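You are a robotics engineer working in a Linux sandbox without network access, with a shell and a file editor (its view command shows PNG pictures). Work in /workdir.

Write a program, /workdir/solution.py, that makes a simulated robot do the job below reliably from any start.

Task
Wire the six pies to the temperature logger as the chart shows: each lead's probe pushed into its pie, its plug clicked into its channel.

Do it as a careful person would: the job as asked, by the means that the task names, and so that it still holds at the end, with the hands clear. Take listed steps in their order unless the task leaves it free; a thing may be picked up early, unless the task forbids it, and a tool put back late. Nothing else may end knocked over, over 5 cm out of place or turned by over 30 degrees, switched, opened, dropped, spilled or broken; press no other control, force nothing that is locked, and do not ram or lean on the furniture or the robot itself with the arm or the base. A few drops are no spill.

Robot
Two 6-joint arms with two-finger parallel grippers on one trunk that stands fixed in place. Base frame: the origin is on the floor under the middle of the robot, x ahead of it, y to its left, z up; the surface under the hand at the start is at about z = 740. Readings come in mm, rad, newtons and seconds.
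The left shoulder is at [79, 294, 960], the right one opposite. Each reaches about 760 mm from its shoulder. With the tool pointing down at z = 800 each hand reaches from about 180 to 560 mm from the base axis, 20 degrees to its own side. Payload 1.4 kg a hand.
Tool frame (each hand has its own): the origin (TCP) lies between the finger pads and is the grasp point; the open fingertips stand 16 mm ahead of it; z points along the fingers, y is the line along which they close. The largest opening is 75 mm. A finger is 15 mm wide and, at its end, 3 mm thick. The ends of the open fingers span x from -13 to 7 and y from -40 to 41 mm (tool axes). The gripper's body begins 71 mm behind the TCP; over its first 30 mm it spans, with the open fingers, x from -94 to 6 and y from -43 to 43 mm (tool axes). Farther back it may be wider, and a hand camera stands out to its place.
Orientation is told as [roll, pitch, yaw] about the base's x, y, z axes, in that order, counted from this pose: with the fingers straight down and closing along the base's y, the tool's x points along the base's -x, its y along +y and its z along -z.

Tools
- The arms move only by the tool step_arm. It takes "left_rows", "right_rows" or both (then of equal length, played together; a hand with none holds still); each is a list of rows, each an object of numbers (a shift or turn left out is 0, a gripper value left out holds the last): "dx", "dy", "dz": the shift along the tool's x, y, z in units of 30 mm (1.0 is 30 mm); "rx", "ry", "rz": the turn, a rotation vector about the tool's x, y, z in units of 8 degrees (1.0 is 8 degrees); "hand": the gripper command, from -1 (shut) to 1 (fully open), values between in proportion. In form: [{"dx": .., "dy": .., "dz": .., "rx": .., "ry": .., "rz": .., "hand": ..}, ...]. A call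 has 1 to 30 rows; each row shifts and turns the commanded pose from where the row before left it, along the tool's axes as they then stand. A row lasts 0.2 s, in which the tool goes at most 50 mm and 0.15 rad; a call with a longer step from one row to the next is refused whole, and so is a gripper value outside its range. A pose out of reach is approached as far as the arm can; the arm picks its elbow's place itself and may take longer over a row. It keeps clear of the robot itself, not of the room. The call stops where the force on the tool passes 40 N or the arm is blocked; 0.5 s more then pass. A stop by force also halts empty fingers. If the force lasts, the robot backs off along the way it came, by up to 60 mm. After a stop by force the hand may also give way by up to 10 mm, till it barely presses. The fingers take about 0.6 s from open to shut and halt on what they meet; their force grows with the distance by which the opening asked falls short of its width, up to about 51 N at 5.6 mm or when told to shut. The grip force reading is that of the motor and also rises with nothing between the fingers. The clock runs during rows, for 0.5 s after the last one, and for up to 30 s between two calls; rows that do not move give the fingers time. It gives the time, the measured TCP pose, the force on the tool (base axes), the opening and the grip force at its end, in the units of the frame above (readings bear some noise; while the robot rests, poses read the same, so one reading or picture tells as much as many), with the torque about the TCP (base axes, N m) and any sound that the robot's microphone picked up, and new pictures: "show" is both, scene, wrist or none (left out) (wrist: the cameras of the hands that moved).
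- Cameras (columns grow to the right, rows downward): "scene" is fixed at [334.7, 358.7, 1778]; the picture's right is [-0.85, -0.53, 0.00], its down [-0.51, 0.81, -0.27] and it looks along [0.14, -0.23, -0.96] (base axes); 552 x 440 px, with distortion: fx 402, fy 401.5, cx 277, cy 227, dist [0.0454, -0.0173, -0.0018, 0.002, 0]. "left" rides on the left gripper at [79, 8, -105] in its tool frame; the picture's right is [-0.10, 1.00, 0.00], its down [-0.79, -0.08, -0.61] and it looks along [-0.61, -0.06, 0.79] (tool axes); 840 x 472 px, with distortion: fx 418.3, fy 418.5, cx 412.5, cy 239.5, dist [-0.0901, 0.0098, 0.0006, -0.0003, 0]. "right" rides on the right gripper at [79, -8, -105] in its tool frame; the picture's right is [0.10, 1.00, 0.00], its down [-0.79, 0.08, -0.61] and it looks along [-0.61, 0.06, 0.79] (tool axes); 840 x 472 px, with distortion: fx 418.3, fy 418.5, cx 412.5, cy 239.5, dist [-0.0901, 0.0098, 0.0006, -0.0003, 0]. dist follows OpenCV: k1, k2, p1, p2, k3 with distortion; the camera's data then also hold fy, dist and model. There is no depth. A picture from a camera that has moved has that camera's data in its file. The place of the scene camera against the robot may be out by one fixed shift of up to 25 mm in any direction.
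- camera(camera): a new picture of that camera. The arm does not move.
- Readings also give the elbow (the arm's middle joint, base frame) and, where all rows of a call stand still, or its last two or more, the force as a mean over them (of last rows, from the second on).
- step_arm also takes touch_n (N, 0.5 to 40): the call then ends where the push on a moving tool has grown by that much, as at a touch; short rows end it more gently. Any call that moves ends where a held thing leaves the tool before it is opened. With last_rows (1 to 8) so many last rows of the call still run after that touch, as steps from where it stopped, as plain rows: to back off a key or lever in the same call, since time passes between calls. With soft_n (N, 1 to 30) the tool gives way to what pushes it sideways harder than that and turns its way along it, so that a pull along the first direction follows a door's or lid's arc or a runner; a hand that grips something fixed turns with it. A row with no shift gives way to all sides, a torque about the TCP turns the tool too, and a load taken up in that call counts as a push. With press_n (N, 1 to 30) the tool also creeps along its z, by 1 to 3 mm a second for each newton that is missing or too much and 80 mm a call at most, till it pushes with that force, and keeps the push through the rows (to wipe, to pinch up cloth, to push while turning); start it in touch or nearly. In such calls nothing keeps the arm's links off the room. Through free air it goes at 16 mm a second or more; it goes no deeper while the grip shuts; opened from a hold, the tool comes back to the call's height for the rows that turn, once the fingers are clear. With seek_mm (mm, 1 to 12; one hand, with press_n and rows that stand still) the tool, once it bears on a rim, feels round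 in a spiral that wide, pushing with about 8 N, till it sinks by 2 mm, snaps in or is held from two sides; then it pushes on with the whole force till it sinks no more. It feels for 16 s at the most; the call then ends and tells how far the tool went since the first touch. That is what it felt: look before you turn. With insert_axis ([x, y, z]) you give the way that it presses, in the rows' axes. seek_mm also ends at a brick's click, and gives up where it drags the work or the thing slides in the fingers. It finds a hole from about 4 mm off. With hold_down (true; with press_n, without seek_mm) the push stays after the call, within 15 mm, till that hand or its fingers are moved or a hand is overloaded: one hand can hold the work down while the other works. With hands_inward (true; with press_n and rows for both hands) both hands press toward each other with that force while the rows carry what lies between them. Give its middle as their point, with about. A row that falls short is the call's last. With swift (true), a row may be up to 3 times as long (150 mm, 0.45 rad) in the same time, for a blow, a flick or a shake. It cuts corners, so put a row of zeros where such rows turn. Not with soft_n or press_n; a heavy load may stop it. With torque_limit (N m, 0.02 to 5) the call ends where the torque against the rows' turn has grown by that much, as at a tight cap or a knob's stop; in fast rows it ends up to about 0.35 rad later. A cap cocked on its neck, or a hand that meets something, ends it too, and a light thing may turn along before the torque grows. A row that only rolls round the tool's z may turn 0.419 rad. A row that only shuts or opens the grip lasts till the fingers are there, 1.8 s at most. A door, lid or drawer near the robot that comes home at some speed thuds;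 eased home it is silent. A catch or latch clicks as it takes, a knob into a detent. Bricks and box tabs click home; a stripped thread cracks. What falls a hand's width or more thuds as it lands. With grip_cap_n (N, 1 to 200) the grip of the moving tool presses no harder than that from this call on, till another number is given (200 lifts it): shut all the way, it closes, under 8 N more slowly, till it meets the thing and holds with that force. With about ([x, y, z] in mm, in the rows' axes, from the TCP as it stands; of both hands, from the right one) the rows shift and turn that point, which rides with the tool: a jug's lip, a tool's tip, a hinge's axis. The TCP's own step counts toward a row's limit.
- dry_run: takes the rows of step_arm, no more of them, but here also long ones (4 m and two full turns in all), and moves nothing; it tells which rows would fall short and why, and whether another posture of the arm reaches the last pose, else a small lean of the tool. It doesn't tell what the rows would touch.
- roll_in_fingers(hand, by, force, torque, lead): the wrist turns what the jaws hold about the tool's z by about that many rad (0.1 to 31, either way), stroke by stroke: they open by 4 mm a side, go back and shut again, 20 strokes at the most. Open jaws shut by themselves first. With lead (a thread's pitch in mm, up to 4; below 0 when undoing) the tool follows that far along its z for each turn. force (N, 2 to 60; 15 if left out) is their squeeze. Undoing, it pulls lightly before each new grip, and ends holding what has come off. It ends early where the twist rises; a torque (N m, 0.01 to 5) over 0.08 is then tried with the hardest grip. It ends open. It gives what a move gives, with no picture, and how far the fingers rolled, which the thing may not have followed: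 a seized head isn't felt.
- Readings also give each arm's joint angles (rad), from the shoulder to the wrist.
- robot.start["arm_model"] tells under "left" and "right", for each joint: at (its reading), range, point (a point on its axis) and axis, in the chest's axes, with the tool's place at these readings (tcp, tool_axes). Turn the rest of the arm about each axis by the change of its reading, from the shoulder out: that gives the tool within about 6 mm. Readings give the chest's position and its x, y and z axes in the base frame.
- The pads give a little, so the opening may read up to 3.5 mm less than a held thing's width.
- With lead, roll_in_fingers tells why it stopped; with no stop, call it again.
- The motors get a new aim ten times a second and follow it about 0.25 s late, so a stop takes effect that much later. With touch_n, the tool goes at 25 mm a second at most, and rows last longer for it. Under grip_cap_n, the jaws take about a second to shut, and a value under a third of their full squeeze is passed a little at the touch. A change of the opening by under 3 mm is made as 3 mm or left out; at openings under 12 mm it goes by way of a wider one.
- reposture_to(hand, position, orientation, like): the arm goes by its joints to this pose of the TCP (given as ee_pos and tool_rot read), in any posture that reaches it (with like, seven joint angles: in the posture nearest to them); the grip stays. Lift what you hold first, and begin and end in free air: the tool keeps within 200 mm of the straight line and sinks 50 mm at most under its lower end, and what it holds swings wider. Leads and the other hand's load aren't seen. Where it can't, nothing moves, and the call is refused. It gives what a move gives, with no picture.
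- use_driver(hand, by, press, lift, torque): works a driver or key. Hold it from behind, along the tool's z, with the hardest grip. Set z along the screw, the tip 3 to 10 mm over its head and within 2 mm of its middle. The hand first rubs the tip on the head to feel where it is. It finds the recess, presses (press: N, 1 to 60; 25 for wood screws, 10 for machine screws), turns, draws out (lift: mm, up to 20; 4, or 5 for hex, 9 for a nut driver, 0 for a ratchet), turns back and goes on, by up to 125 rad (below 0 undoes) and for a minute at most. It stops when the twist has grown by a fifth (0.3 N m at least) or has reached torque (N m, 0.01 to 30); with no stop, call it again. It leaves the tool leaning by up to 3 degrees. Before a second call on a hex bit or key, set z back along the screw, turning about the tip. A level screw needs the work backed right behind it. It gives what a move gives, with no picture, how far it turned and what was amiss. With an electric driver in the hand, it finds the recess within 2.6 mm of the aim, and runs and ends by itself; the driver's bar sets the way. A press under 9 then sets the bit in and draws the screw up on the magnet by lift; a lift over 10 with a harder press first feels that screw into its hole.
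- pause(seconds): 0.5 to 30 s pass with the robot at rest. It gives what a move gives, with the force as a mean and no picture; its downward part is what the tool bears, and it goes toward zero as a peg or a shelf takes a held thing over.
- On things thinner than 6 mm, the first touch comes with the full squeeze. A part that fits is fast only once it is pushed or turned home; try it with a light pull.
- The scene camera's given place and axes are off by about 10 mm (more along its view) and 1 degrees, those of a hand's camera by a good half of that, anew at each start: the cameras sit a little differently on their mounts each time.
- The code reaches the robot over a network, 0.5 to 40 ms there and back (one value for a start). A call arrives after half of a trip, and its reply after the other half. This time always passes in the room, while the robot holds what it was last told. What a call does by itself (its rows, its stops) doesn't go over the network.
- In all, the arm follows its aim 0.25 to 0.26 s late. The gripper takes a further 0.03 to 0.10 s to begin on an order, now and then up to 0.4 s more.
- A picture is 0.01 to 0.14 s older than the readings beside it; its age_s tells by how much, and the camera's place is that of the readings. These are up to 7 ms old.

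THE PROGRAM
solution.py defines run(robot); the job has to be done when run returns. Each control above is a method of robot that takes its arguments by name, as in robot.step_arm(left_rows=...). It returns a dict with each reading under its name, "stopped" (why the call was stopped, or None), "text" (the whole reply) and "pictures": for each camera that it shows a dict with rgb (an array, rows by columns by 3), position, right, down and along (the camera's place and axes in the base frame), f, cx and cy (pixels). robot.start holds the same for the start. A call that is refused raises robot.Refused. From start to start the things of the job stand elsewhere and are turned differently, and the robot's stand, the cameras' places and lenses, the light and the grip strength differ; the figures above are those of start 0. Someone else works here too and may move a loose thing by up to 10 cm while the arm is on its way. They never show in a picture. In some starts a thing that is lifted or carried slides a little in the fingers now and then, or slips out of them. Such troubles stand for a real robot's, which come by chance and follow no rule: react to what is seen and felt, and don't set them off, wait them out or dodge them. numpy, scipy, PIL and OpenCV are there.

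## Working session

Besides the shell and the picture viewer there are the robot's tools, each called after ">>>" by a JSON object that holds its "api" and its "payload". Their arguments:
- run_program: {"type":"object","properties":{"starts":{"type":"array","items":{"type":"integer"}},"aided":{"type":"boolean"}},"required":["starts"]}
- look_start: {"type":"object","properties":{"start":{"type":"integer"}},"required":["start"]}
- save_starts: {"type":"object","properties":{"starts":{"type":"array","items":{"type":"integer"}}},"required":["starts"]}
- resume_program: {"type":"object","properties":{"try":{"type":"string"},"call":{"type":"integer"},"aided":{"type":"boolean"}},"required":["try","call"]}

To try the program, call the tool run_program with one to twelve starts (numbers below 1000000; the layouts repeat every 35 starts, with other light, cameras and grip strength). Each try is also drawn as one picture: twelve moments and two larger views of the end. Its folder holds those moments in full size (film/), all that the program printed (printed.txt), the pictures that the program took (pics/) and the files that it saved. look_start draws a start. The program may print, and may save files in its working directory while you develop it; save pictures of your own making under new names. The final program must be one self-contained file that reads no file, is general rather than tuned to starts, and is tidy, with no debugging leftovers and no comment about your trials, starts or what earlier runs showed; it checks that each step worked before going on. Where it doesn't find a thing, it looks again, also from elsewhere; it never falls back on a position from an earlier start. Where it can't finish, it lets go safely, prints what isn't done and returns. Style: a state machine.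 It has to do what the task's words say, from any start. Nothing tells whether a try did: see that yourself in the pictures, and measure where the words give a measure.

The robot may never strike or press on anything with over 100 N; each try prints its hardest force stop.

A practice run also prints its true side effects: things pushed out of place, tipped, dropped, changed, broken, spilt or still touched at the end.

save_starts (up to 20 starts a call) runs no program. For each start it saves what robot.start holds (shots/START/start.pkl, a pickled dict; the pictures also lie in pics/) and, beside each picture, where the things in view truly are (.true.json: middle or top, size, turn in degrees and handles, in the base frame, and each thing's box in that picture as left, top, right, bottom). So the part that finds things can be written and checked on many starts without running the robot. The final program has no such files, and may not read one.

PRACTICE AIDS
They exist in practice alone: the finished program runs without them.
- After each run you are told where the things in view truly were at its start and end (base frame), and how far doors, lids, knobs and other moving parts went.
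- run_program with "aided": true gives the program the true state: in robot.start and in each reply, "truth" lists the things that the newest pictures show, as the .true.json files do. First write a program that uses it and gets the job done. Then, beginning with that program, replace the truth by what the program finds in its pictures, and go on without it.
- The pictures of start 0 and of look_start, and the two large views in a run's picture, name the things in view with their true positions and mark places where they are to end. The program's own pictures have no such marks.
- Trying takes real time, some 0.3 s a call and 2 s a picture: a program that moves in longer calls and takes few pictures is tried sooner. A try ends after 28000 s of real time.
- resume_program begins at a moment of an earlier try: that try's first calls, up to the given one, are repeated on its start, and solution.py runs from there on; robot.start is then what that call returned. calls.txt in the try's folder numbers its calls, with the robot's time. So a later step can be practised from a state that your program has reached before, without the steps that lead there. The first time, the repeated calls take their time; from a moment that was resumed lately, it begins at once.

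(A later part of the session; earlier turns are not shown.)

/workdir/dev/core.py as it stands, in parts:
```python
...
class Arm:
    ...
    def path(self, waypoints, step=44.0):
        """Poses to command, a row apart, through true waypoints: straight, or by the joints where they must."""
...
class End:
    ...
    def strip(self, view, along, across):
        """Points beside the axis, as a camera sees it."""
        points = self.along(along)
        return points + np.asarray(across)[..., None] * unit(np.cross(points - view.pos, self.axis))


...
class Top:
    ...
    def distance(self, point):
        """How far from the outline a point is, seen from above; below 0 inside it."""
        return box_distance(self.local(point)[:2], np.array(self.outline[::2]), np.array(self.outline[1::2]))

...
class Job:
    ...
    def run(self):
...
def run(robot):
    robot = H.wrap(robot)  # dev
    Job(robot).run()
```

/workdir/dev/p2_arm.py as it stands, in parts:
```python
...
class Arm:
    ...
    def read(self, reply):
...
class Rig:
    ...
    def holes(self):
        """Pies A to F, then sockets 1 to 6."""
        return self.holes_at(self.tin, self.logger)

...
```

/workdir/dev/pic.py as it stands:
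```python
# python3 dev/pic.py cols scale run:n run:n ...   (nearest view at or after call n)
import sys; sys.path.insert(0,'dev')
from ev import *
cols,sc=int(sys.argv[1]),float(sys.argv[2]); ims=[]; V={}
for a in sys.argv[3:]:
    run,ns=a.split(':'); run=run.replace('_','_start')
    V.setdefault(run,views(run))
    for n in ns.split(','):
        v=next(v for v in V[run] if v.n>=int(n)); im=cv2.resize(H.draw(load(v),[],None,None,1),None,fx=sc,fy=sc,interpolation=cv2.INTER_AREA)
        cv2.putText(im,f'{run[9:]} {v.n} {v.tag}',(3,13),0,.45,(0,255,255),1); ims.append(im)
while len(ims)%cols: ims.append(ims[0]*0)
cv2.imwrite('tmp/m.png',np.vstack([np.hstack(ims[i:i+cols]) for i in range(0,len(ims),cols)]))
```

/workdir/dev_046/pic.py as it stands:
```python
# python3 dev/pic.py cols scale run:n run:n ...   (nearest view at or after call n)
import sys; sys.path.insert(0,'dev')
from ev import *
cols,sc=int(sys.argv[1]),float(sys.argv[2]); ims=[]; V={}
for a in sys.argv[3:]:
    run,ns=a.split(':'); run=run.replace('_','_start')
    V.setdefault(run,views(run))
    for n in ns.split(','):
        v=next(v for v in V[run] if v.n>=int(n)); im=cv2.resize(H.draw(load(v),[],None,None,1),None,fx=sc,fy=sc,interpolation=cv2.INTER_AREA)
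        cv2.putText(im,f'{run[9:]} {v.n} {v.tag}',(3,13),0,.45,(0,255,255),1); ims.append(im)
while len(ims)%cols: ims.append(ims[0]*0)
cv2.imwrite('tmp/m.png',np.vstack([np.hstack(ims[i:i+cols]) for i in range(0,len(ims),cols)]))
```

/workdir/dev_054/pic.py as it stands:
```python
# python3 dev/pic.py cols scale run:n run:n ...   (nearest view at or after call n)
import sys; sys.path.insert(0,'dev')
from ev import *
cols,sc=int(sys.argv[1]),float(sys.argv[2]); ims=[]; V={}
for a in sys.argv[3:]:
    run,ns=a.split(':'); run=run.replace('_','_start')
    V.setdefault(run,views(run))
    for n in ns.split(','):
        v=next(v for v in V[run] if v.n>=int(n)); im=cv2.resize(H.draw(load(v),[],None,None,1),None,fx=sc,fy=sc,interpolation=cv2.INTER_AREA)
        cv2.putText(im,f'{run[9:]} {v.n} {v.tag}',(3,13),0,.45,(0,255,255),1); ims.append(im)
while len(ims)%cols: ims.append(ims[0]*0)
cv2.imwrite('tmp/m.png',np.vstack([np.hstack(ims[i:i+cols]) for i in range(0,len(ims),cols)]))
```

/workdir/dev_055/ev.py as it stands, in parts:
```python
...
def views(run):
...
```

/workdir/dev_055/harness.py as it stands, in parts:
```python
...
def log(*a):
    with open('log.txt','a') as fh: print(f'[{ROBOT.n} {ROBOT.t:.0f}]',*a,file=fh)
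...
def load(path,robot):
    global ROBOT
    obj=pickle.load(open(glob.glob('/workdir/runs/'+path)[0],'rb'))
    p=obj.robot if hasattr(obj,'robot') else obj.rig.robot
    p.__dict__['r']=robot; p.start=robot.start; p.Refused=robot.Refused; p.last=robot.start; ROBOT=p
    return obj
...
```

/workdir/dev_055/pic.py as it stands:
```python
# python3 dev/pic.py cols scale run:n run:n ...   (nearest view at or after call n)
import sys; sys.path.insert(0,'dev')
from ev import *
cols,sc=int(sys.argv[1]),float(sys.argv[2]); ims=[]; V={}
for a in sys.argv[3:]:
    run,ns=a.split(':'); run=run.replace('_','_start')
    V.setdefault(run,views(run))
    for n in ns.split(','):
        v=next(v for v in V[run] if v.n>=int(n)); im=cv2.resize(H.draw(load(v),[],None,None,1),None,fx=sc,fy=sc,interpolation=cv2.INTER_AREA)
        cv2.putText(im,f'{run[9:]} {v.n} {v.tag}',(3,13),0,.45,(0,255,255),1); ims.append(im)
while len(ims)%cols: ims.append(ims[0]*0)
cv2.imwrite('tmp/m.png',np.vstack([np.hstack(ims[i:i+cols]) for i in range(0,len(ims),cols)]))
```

```bash
cd /workdir; python3 dev/pic.py 2 .9 060_642:992,995,1010,1089,1093,1095; sed -n 1084,1088p runs/060_start642/trace.txt | cut -c1-150; grep -l "heard: pop" runs/0[3-6]*/trace.txt; cat runs/0[456]*/trace.txt | grep -o "heard: .*" | sort | uniq -c
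```

```text
1084 1036.5 step_arm {'left_rows': 2} [588.4, 45.9, 830.7] F[2.1, -1.1, -0.3] w22.2 g0.1 left joints allow a turn about the tool's z of: [2.443, -1.74
1085 1037.6 step_arm {'left_rows': 2} [577.5, 49.0, 843.4] F[-4.3, 2.6, -1.0] w22.2 g0.1 left joints allow a turn about the tool's z of: [2.443, -1.74
1086 1039.1 step_arm {'left_rows': 5} [521.4, 64.7, 882.0] F[5.4, -3.1, -8.3] w22.5 g0.6 left joints allow a turn about the tool's z of: [2.443, -1.74
1087 1039.8 step_arm {'left_rows': 1} [533.8, 52.0, 954.0] F[2.2, -0.2, 1.2] w22.5 g0.0 left joints allow a turn about the tool's z of: [2.443, -1.745
1088 1041.2 step_arm {'left_rows': 4} [513.3, 54.7, 1024.1] F[0.5, -0.4, -0.9] w22.5 g0.1 left joints allow a turn about the tool's z of: [2.443, -1.7
runs/060_start642/trace.txt
      1 heard: pop
    668 heard: snap
     11 heard: snap stops so far: 1
      3 heard: snap stops so far: 1, the hardest at 140 N
     91 heard: snap stops so far: 1, the hardest at 40 N
      1 heard: snap stops so far: 1, the hardest at 40 N stopped in row 3 (left hand): the force on the tool passed its limit at 40 N (the readings are from after the stop); the commanded pose is now the measured one
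      1 heard: snap stops so far: 1, the hardest at 40 N stopped in row 3 (right hand): the force on the tool passed its limit at 40 N (the readings are from after the stop); the commanded pose is now the measured one
      2 heard: snap stops so far: 1, the hardest at 40 N stopped in row 4 (left hand): the force on the tool passed its limit at 40 N (the readings are from after the stop); the commanded pose is now the measured one
      1 heard: snap stops so far: 1, the hardest at 40 N stopped in row 5 (right hand): the force on the tool passed its limit at 40 N (the readings are from after the stop); the commanded pose is now the measured one
      1 heard: snap stops so far: 1, the hardest at 40 N stopped in row 6 (right hand): the force on the tool passed its limit at 40 N (the readings are from after the stop); the commanded pose is now the measured one
      3 heard: snap stops so far: 1, the hardest at 47 N
      1 heard: snap stops so far: 1, the hardest at 47 N stopped in row 3 (left hand): the force on the tool passed its limit at 47 N (the readings are from after the stop); the commanded pose is now the measured one
     11 heard: snap stops so far: 1, the hardest at 54 N
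      5 heard: snap stops so far: 2
     15 heard: snap stops so far: 2, the hardest at 40 N
      1 heard: snap stops so far: 2, the hardest at 40 N stopped in row 3 (right hand): the force on the tool passed its limit at 40 N (the readings are from after the stop); the commanded pose is now the measured one
      8 heard: snap stops so far: 3
      8 heard: snap stops so far: 3, the hardest at 40 N
      1 heard: snap stops so far: 3, the hardest at 40 N stopped in row 2 (left hand): the force on the tool passed its limit at 40 N (the readings are from after the stop); the commanded pose is now the measured one
      1 heard: snap stops so far: 3, the hardest at 40 N stopped in row 3 (left hand): the force on the tool passed its limit at 40 N (the readings are from after the stop); the commanded pose is now the measured one
      9 heard: snap stops so far: 4, the hardest at 40 N
```

View /workdir/tmp/m.png

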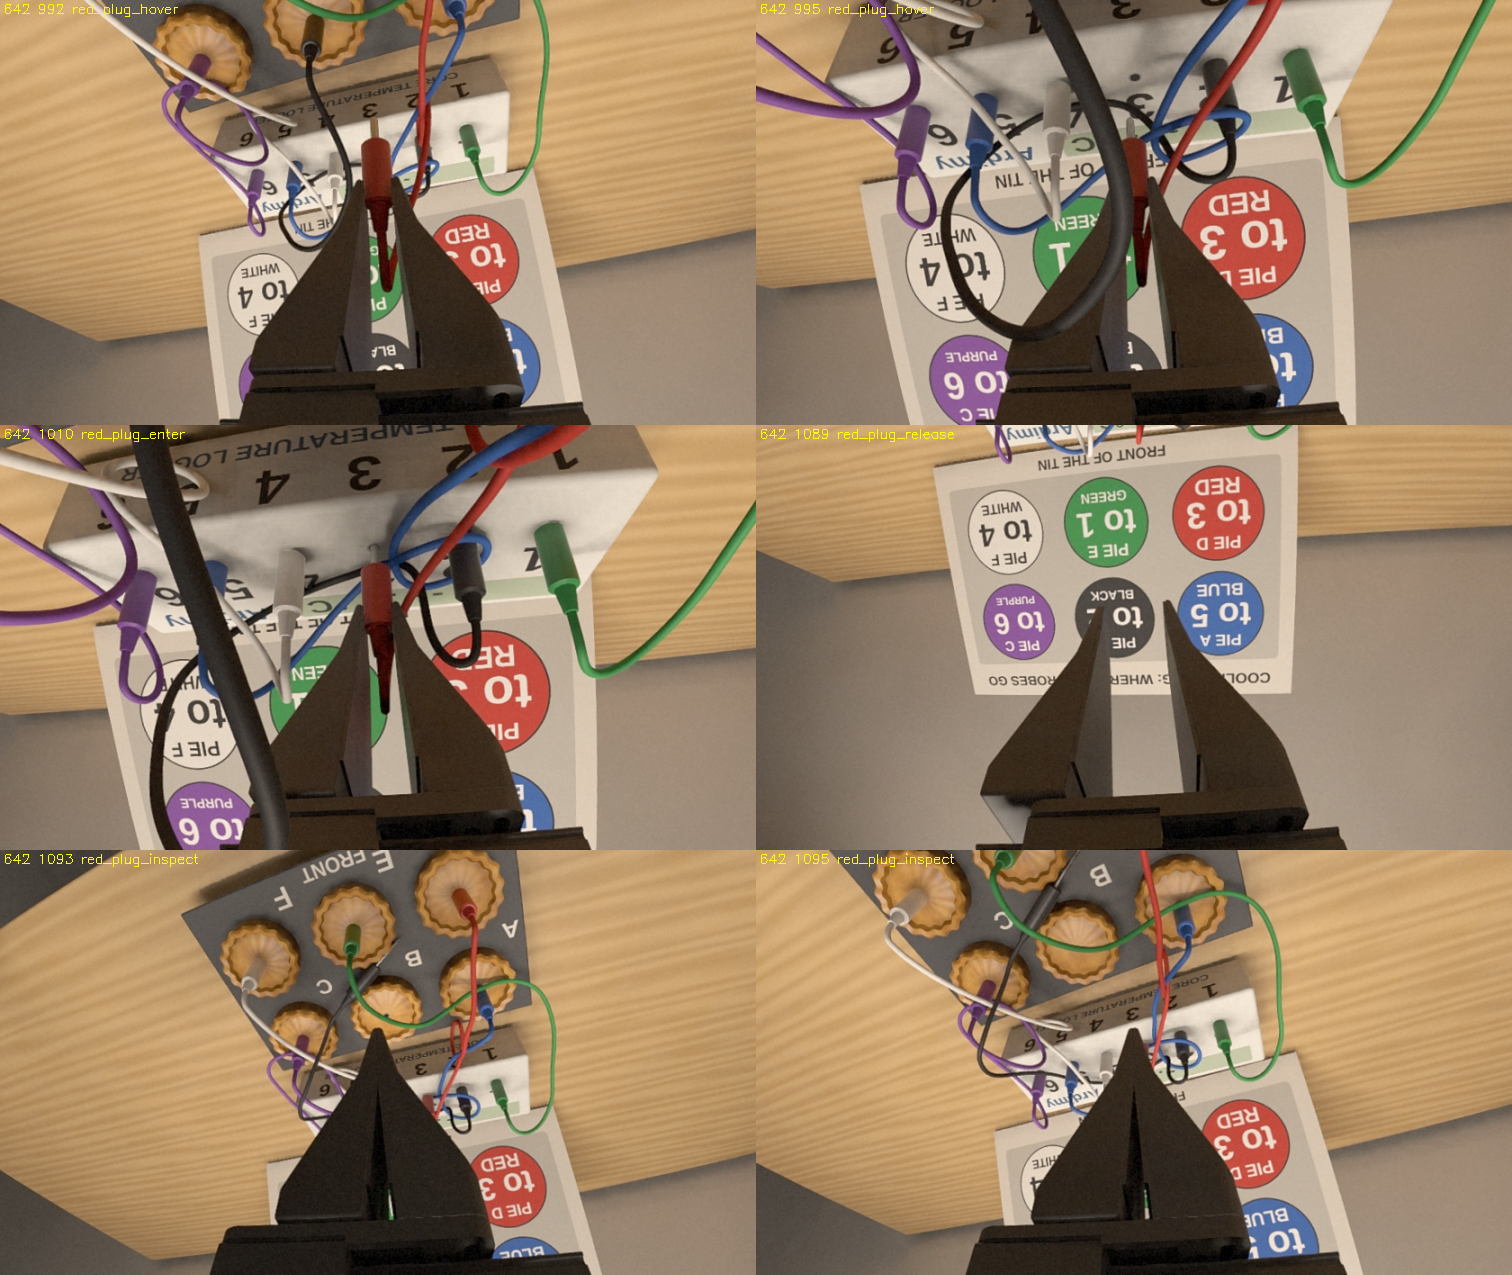

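```bash
cd /workdir; python3 dev/crop.py 060_650:purple_probe 060_650:red_plug 060_655:blue_probe 060_660:green_plug 060_660:red_plug; cat dev/crop.py
```

```text
# python3 dev/crop.py run:task ...  crops round the hole for the last hover/enter views and the release view
import sys; sys.path.insert(0,'dev')
from ev import *
rows=[]
for a in sys.argv[1:]:
    run,task=a.split(':'); vs=[v for v in views(run.replace('_','_start')) if v.tag.startswith(task) and v.tag.endswith(('hover','enter','push','release'))]
    c,k=task.split('_'); i="ABCDEF".index(CHART[c][0]) if k=='probe' else 5+CHART[c][1]
    vs=vs[:3]+vs[-2:]; ims=[]
    for v in vs:
        h=Rig.holes_at(v.tin,v.logger)[i]; rel=v.tag.endswith('release')
        im=cv2.resize(H.draw(load(v),[],None,50 if rel else 150,3 if rel else 1,[h+(0 if rel else 20)*UP]),(300,300)); cv2.putText(im,f'{run} {v.n} {v.tag}',(3,13),0,.45,(0,255,255),1); ims.append(im)
    rows.append(np.hstack(ims))
cv2.imwrite('tmp/m.png',np.vstack(rows))
```

View /workdir/tmp/m.png

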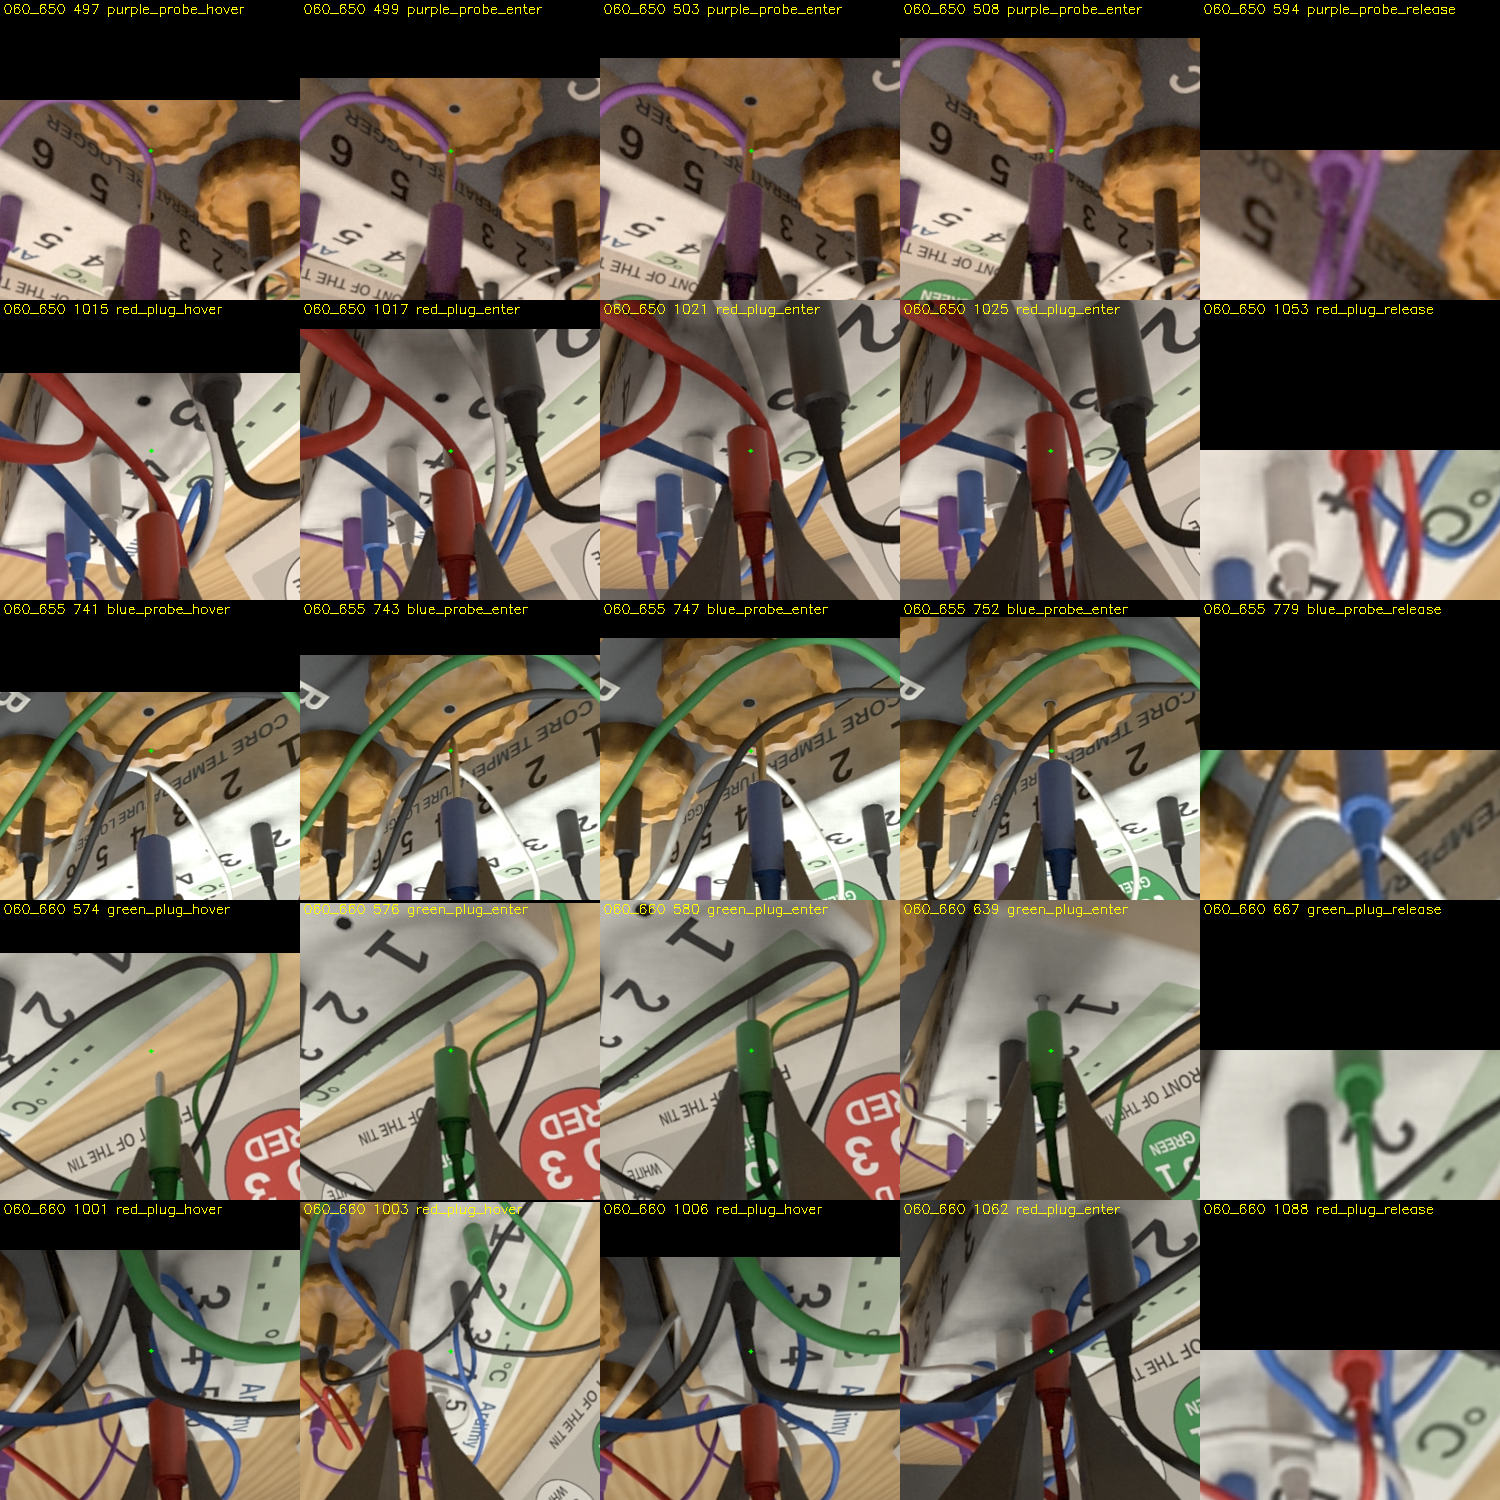

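```bash
cd /workdir; cat dev/t70.py; cat > dev/t87.py <<'E'
import sys,glob,re,subprocess
high={tuple(l.split()[:3]):l.split()[3:] for l in subprocess.run(['python3','dev/t70.py']+sys.argv[1:],capture_output=True,text=True).stdout.split('\n') if '_start' in l and int(l.split()[4])>=2}
for r in [r for a in sys.argv[1:] for r in sorted(glob.glob(f'runs/{a}*'))]:
    t=open(r+'/log.txt').read(); out={'plug':[],'probe':[]}
    for m in re.finditer(r'STATE (\w+)_(plug|probe)_push.*?(?=STATE)',t,re.S):
        P=re.findall(r'press (\S+) depth (\S+) \[.*?\] \[.*?\] (\d+) .*?(True|False)',m[0])
        k=next((i for i,p in enumerate(P) if p[3]=='True'),None)
        s='--' if k is None else P[k][0]+{'17':'s','2':'l','3':''}[P[k][2]]+"'"*sum(p[0]=='4' for p in P[:k])
        out[m[2]].append(('*' if (r[5:],m[1],m[2]) in high else '')+s)
    print(r[5:8],r[-3:],' '.join(f'{x:>5}' for x in out['plug']),' | ',' '.join(f'{x:>5}' for x in out['probe']))
E
python3 dev/t87.py 054 055 059 060
```

```text
import sys,re,pickle,glob,numpy as np; sys.path.insert(0,'/workdir/dev')
from core import *
n=0;runs=0
for d in sorted(sum((glob.glob(f'runs/{r}_*') for r in sys.argv[1:]),[])):
    try: fh=open(d+'/views.pkl','rb')
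    except OSError: continue
    T={};done=set();runs+=1
    while 1:
        try: v=pickle.load(fh)
        except EOFError: break
        if v.tag.endswith('release'): done.add(' '.join(v.tag.split('_')[:2]))
        for t in v.truth or []:
            if t['name'] in done: T.setdefault(t['name'],[]).append(int(t['centre'][2]))
    for k,z in T.items():
        n+=1; s=807 if 'plug' in k else 798
        if max(z[0],z[-1])>s: print(d[5:],k,z[0]-s,z[-1]-s)
print(runs,n)
054 525    12    16    16    --  |     20    16    16    20    16
054 528    20    12   20s    16   20s   20s  |     20    20    16    16    16    20
054 531    16    20    20    20    16    20  |     16    16    12    16    16    16
054 532    --   20s *28s'   20s    16    20    16  |     16    12    16    20    12    16
054 536   20s    12    20    16   20s   20s  |     20    20    16    16    20   20s
054 538    20    16    20   20s   20s  |     16    20    16    --    20    20
054 544    20    16   20s    20    12  *28s  |     16    16    20    16    16    16
054 547    12   20s    20   20s   20s  |     20    20   20s    16    20    16
054 553   20s    20    12   20s    16  |     16    16    16    16    20    20
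054 556    12    16    16    12    16   20s  |     16    16   20s    20    16    16
054 557    20    16    20   20s    16    16  |     16    16    16    16   20s    16
054 592   20s    12    16    16    20    16  |     12    16    16    20   *20    16
055 595    20    16    12    20    20    16  |     12    16    16    16    16    20
055 598    20    12    20    20    20    20  |     20    20    20    16    16    20
055 599    16    16   20s    12    20    20  |     20    20    20    16    20    20
055 601    20   20s    20    20    20    16  |     12    12    16    16    16    16
055 602   20s    20    20    20    16    12  |     16    16    16   20s    20    20
055 606    16    16    16    16    16   20s  |     16    16    16    20  *28s    16
055 608    20    16    16    16   20s   20s  |     12    12    20    20    20    20
055 614    20    20    20   20s    16    20  |     16    16    16    20    20    20
055 617   20s    12   20s    20    12    20  |     20    20    16    20    16    16
055 623    20    16   20s    20    16    20  |     16    20    16    20    20    20
055 626    16    16   20s   20s   20s   20s  |     16    16    16    20    16    20
055 627    16    16   20s    16    12    16  |     16    16    16    20    20    20
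059 631    16   20s    20   20s   20s    16  |     12    16    16    16    16   20s
059 632    20    20    20   20s    16    20  |     20    20    16    12    20    16
059 635    16    20    20    20   20s    20  |     16    16    20    16    16    20
059 638    16    16    16    20    16   20s  |     --    --    20    16    16    20    20
059 639   20s    12    16    12   20s    20  |     16    20    16    16    16   20s
059 640    12    16    16    16    16  |     16    16    12    20    16    20
059 642   |  
059 644    20    16   20s   20s   20s    16  |     20   20s    20    16    16    16
059 645    16    20    12    16   20s    16  |     16    20    16    16    12    16
059 646    20    20    20    20    12    20  |     20    20    16    16    16    16
059 647    16  *24s    16    12   20s    12  |     20    20    16    20    20    20
059 648    20   20s    20    20   20s    16  |     20    20    20    20    20    20
060 642   20s    16    12   20s   20s *32s''  |     16   20s    16    16    20    20
060 650   20s    16    20    20   20s   *20  |     16    16 *20s'    16    20    16
060 651    20    20    12   24s    20    20  |     20    16    20    20    16    20
060 653    12    16    16    16   20s    16  |     16    16    16    16    20    20
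060 654    16    20    20    16    20    16  |     20    16    20    --    16    16    20
060 655    16    12    16    16    20    16  |     20    16    20    20   *20    20
060 656    16    16    16    16    16    16  |     16    16    16    16    16    20
060 657    20    16    12    20    12   24s  |     16    20    16    16    16    16
060 659    16    20    16    16    16    16  |     20    16    20    20    20    16
060 660    16    16    16    20    12    16  |     16    16    16    16    16    16
060 663    16    20    16   20s    20    16  |     16    20    16    16    16    20
060 664    12    20    12    16    16   20s  |     16    16    16   20s    20    16
```

```bash
cd /workdir; for r in 033 034 035 036 037 038 039 040 041 042 043 044 045 046 047 048 049 050 051 052 054; do n=$(ls -d runs/${r}_* | wc -l); if [ $n -ge 6 ]; then echo "== $r brush $(cat runs/${r}_*/log.txt | grep -c brush)"; python3 dev/t70.py $r | awk '$5>=2 || NF==2' | tr '\n' ';'; echo; fi; done; grep -h -B3 -A1 SWUNG runs/060*/log.txt | cut -c1-130
```

```text
== 033 brush 5
9 10;
== 034 brush 0
10 0;
== 040 brush 140
040_start455 white plug 4 5;040_start467 blue probe 3 3;040_start486 red plug 2 2;12 134;
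== 046 brush 136
046_start519 white plug 2 3;12 134;
== 054 brush 159
054_start532 white plug 3 3;054_start544 red plug 2 2;054_start592 blue probe 3 3;12 129;
[662 610] marks 4 [4, 1] [4, 1] [0.6 0.6 0.8 0.2] merit 7.9
[666 614] in hand [-1.8 -0.2  9. ] swing 32.7 skew 0.1 farther 4.0 q0.86 gain0.01 seen0.78 w10.4 needle 1.00
[666 614] as before [ 0.  -0.1 -0.3]
[666 614] SWUNG 6.5 38.9
[667 615] STATE green_probe_hover cpu34
--
[1009 939] marks 3 [3, 0, 4] [3, 0, 4] [-0.2 -0.4  0.6  0. ] merit 12.0
[1013 943] in hand [ 0.6 -0.1  9.6] swing 31.5 skew -0.1 farther 3.7 q0.81 gain-0.01 seen0.74 w10.4 needle 1.00
[1013 943] as before [ 0.2 -0.1 -0.2]
[1013 943] SWUNG 3.5 34.6
[1013 943] marks 3 [3, 0, 4] [3, 0, 4] [ 0.   0.7 -0.3 -0.1] merit 12.0
--
[494 457] marks 2 [3, 2, 0, 1] [3, 2, 0, 1] [-0.   0.6  0.1 -0.1] merit 14.7
[498 461] in hand [2.5 0.1 7.5] swing 32.4 skew -0.1 farther 5.1 q0.63 gain0.06 seen0.81 w10.4 needle 1.00
[498 461] as before [-0.2 -1.5 -0.3]
[498 461] SWUNG 3.5 35.4
[498 461] marks 2 [3, 2, 1] [3, 2, 1] [ 0.4 -0.6 -1.1  0. ] merit 11.4
--
[924 879] marks 3 [3, 0, 4] [3, 0, 4] [ 0.5  0.  -0.1  0.2] merit 11.8
[928 883] in hand [ 1.2 -0.1  6.7] swing 31.8 skew -0.2 farther 6.8 q0.78 gain0.00 seen0.78 w10.4 needle 1.00
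[928 883] as before [ 0.2 -0.  -0.3]
[928 883] SWUNG 3.5 34.8
[928 883] marks 3 [3, 0, 4] [3, 0, 4] [-0.2  0.8 -0.4  0.1] merit 11.9
```

```bash
cd /workdir; cat > dev/t88.py <<'E'
import sys,re,pickle,glob,numpy as np; sys.path.insert(0,'/workdir/dev')
from core import *
from collections import defaultdict
S=defaultdict(lambda:[0,[],0])
for d in sorted(glob.glob('runs/0[2-6]*')):
    try: fh=open(d+'/views.pkl','rb'); log=open(d+'/log.txt').read()
    except OSError: continue
    if 'STATE survey' not in log: continue
    T={}
    while 1:
        try: v=pickle.load(fh)
        except Exception: break
        for t in v.truth or []:
            if t['name'].endswith(('plug','probe')): T[t['name']]=(int(t['centre'][2]),t.get('tilt',0))
    s=S[d[5:8]]; s[2]+=log.count('brush')
    for k,(z,tilt) in T.items():
        z-=807 if 'plug' in k else 798
        if -1<=z<8 and tilt<15:
            s[0]+=1
            if z>=2: s[1].append((d[-3:],k,z))
for k,s in S.items(): print(k,s)
E
python3 dev/t88.py
```

```text
021 [3, [], 0]
024 [17, [], 0]
025 [92, [('rt0', 'green plug', 4), ('rt2', 'purple plug', 2), ('rt3', 'blue probe', 3), ('rt4', 'white plug', 3), ('rt4', 'purple plug', 2), ('rt5', 'blue probe', 3), ('rt5', 'green plug', 3), ('rt7', 'red plug', 3)], 0]
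027 [118, [('t41', 'blue probe', 4), ('t45', 'blue plug', 3), ('t46', 'blue probe', 3), ('t51', 'red plug', 3), ('t62', 'blue probe', 3), ('t62', 'green plug', 2)], 0]
031 [116, [('t89', 'black plug', 2), ('t93', 'red plug', 2), ('t95', 'red plug', 2)], 0]
032 [107, [('111', 'black plug', 2), ('127', 'blue plug', 3)], 0]
033 [10, [], 5]
034 [0, [], 0]
035 [0, [], 0]
036 [0, [], 0]
037 [0, [], 0]
038 [4, [], 0]
039 [2, [], 0]
040 [134, [('455', 'white plug', 5), ('467', 'blue probe', 3), ('486', 'red plug', 2)], 140]
046 [134, [('519', 'white plug', 3)], 136]
054 [129, [('532', 'white plug', 3), ('544', 'red plug', 2), ('592', 'blue probe', 3)], 159]
055 [132, [('606', 'blue probe', 3)], 144]
059 [118, [('647', 'white plug', 3)], 274]
060 [134, [('642', 'red plug', 2), ('650', 'red plug', 2), ('650', 'purple probe', 3), ('655', 'blue probe', 3)], 144]
```

```bash
cd /workdir; python3 - <<'E'
import sys; sys.path.insert(0,'dev')
from ev import *
for run in sorted(glob.glob('runs/059*')):
    f=glob.glob(run+'/ck/*black_probe_enter.pkl')
    if not f: continue
    rig=pickle.load(open(f[0],'rb')).rig
    print(run[-3:],[round(float(rig.tops[1].distance(h))) for h in rig.holes[:3]])
E
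grep -n "SOCKET_Z =" dev/p1*; grep -n "def hand_clearance" -A10 dev/p*.py; grep -n "def holding" -A4 dev/p*.py
```

```text
631 [64, 69, 73]
632 [67, 63, 59]
635 [58, 64, 70]
638 [77, 74, 71]
639 [58, 66, 75]
640 [64, 68, 73]
644 [55, 56, 57]
645 [77, 71, 64]
646 [79, 70, 60]
647 [55, 57, 58]
648 [60, 65, 70]
14:SOCKET_Z = PIE_Z + 3.4           # height of the logger's top
dev/p5_pick.py:24:def hand_clearance(rig, p, R, opening):
dev/p5_pick.py-25-    return rig.clearance(p[..., None, :] + hand_points(opening) @ inverse(R)).min(-1)
dev/p5_pick.py-26-
dev/p5_pick.py-27-
dev/p5_pick.py-28-def runs_underneath(rig, sight, end):
dev/p5_pick.py-29-    """Whether the lead is seen to run straight from this end to the logger, on a course that goes well under it."""
dev/p5_pick.py-30-    pose, low, high = rig.boxes()[2]
dev/p5_pick.py-31-    back = BODY_LENGTH[end.kind] + np.arange(0, 190, 10)
dev/p5_pick.py-32-    strand = (end.along(-back) - np.r_[pose[:2], 0]) @ about_z(pose[2])
dev/p5_pick.py-33-    distance = box_distance(strand[:, :2], low[:2], high[:2])
dev/p5_pick.py-34-    edge = back[np.argmax(distance < 12)]
dev/p5_pick.py:12:def holding(arm):
dev/p5_pick.py-13-    return 8.5 < arm.width < 13.5
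dev/p5_pick.py-14-
dev/p5_pick.py-15-
dev/p5_pick.py-16-def hand_points(width):
```

```bash
cd /workdir; ls runs/060_start642/ck | tail -50 | tr '\n' ' '; sed -n 80,100p dev/harness.py; python3 - <<'E'
import glob,re,collections
c=collections.Counter()
for f in glob.glob('runs/0[456]*/log.txt'):
    st=''
    for l in open(f):
        if 'STATE' in l: st=l.split()[3].split('_')[-1]
        if 'RESYNC' in l:
            c[st,'None' in l[:40]]+=1
            if 'None' in l[:40] and st not in('swing',): print(f[5:17],st,l[:110].strip())
print(c)
E
```

```text
655_green_probe_lift.pkl 657_green_probe_swing.pkl 673_green_probe_hover.pkl 676_green_probe_enter.pkl 68_choose.pkl 697_green_probe_push.pkl 69_black_probe_seek.pkl 710_green_probe_release.pkl 715_blue_probe_seek.pkl 715_choose.pkl 719_blue_probe_approach.pkl 722_blue_probe_pick.pkl 730_blue_probe_lift.pkl 732_blue_probe_swing.pkl 73_black_probe_approach.pkl 748_blue_probe_hover.pkl 751_blue_probe_enter.pkl 76_black_probe_pick.pkl 772_blue_probe_push.pkl 787_blue_probe_release.pkl 792_blue_plug_seek.pkl 792_choose.pkl 796_blue_plug_approach.pkl 799_blue_plug_pick.pkl 807_blue_plug_lift.pkl 809_blue_plug_swing.pkl 829_blue_plug_hover.pkl 832_blue_plug_enter.pkl 853_blue_plug_push.pkl 868_blue_plug_release.pkl 873_choose.pkl 873_red_probe_seek.pkl 877_red_probe_approach.pkl 880_red_probe_pick.pkl 888_red_probe_lift.pkl 890_red_probe_swing.pkl 908_red_probe_hover.pkl 90_black_probe_lift.pkl 911_red_probe_enter.pkl 92_black_probe_swing.pkl 932_red_probe_push.pkl 947_red_probe_release.pkl 952_choose.pkl 952_red_plug_seek.pkl 956_red_plug_approach.pkl 959_red_plug_pick.pkl 967_red_plug_lift.pkl 969_red_plug_swing.pkl 987_red_plug_hover.pkl 995_red_plug_enter.pkl     if job.state!='survey':
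        os.makedirs('ck',exist_ok=True); pickle.dump(job,open(f'ck/{ROBOT.n}_{TAG}.pkl','wb'))
    if STOP and STOP(job): job.state='finish'

def upgrade(job):
    if isinstance(job.rig.standing,set): job.rig.standing={t.hole:t.colour for t in job.tasks if t.hole in job.rig.standing}
    for top in job.rig.tops:
        top.end_kind='probe' if top.name=='tin' else 'plug'
        if not hasattr(top,'pushes'): top.first_place,top.pushes=top.pose[:2].copy(),0
    return job
060_start642 release [1086 1039] RESYNC left None [ -8.5  10.  -37. ] ['t: 1039.1']
060_start642 release [1087 1040] RESYNC left None [ 3.9 -2.7 35. ] ['t: 1039.8', 'heard: pop']
054_start553 pick [865 807] RESYNC left None [-14.1  -4.   19.8] ['t: 807.3', 'stops so far: 1, the hardest at 40 N']
054_start553 pick [866 808] RESYNC left None [-15.1  -2.1  14.9] ['t: 808.0', 'stops so far: 1, the hardest at 40 N']
054_start553 pick [1044 980] RESYNC left None [-14.5  -8.5  33.9] ['t: 980.0', 'stops so far: 1, the hardest at 40 N']
054_start553 pick [1073 1011] RESYNC left None [-14.3 -10.3  33.7] ['t: 1011.4', 'stops so far: 2, the hardest at 49 N']
055_start614 lift [87 79] RESYNC right None [18.7  9.7 -5. ] ['t: 78.7']
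055_start614 lift [609 533] RESYNC left None [18.8 -7.9 -2.7] ['t: 533.3']
040_start474 lift [105 100] RESYNC right None [18.4  8.9 -4.7] ['t: 100.0']
040_start474 hover [124 122] RESYNC right None [-16.6  -9.5  -6.8] ['t: 121.7']
046_start522 retreat [1121 1087] RESYNC left None [-16.2   1.  -12.2] ['t: 1086.9', 'stops so far: 1, the hardest at 40 N']
040_start455 release [413 372] RESYNC right None [ -6.8  -7.5 -18.4] ['t: 372.4', 'stops so far: 3']
046_start493 release [370 346] RESYNC right None [-13.1 -10.5 -17.4] ['t: 346.0', "right hand out of reach, approached as far as th
040_start459 lift [639 572] RESYNC left None [20.5 -7.1 -2.4] ['t: 572.0']
040_start459 hover [658 593] RESYNC left None [-18.8   5.2  -6.6] ['t: 593.0']
054_start544 lift [83 76] RESYNC right None [19.1  9.  -5. ] ['t: 75.5']
054_start544 hover [102 97] RESYNC right None [-20.8 -11.2  -8.4] ['t: 97.3']
040_start467 release [212 194] RESYNC right None [ -4.    0.8 -22.2] ['t: 194.5', 'stops so far: 1']
055_start599 lift [625 556] RESYNC left None [19.8 -7.1 -0.2] ['t: 555.8']
055_start599 hover [644 577] RESYNC left None [-17.5   6.8  -8.8] ['t: 577.1']
054_start532 hover [191 175] RESYNC right None [ -0.1 -17.9 -14. ] ['t: 174.7']
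055_start602 hover [183 165] RESYNC right None [ -1.4 -17.1 -13.2] ['t: 165.2']
046_start497 hover [180 167] RESYNC right None [ -1.3 -16.5 -11.5] ['t: 166.8']
046_start497 seek [240 223] RESYNC right None [ 12.9   6.5 -15.1] ['t: 222.9']
Counter({('push', False): 26, ('pick', False): 10, ('hover', True): 7, ('lift', True): 6, ('release', True): 5, ('pick', True): 4, ('enter', False): 1, ('swing', True): 1, ('retreat', True): 1, ('seek', True): 1})
```

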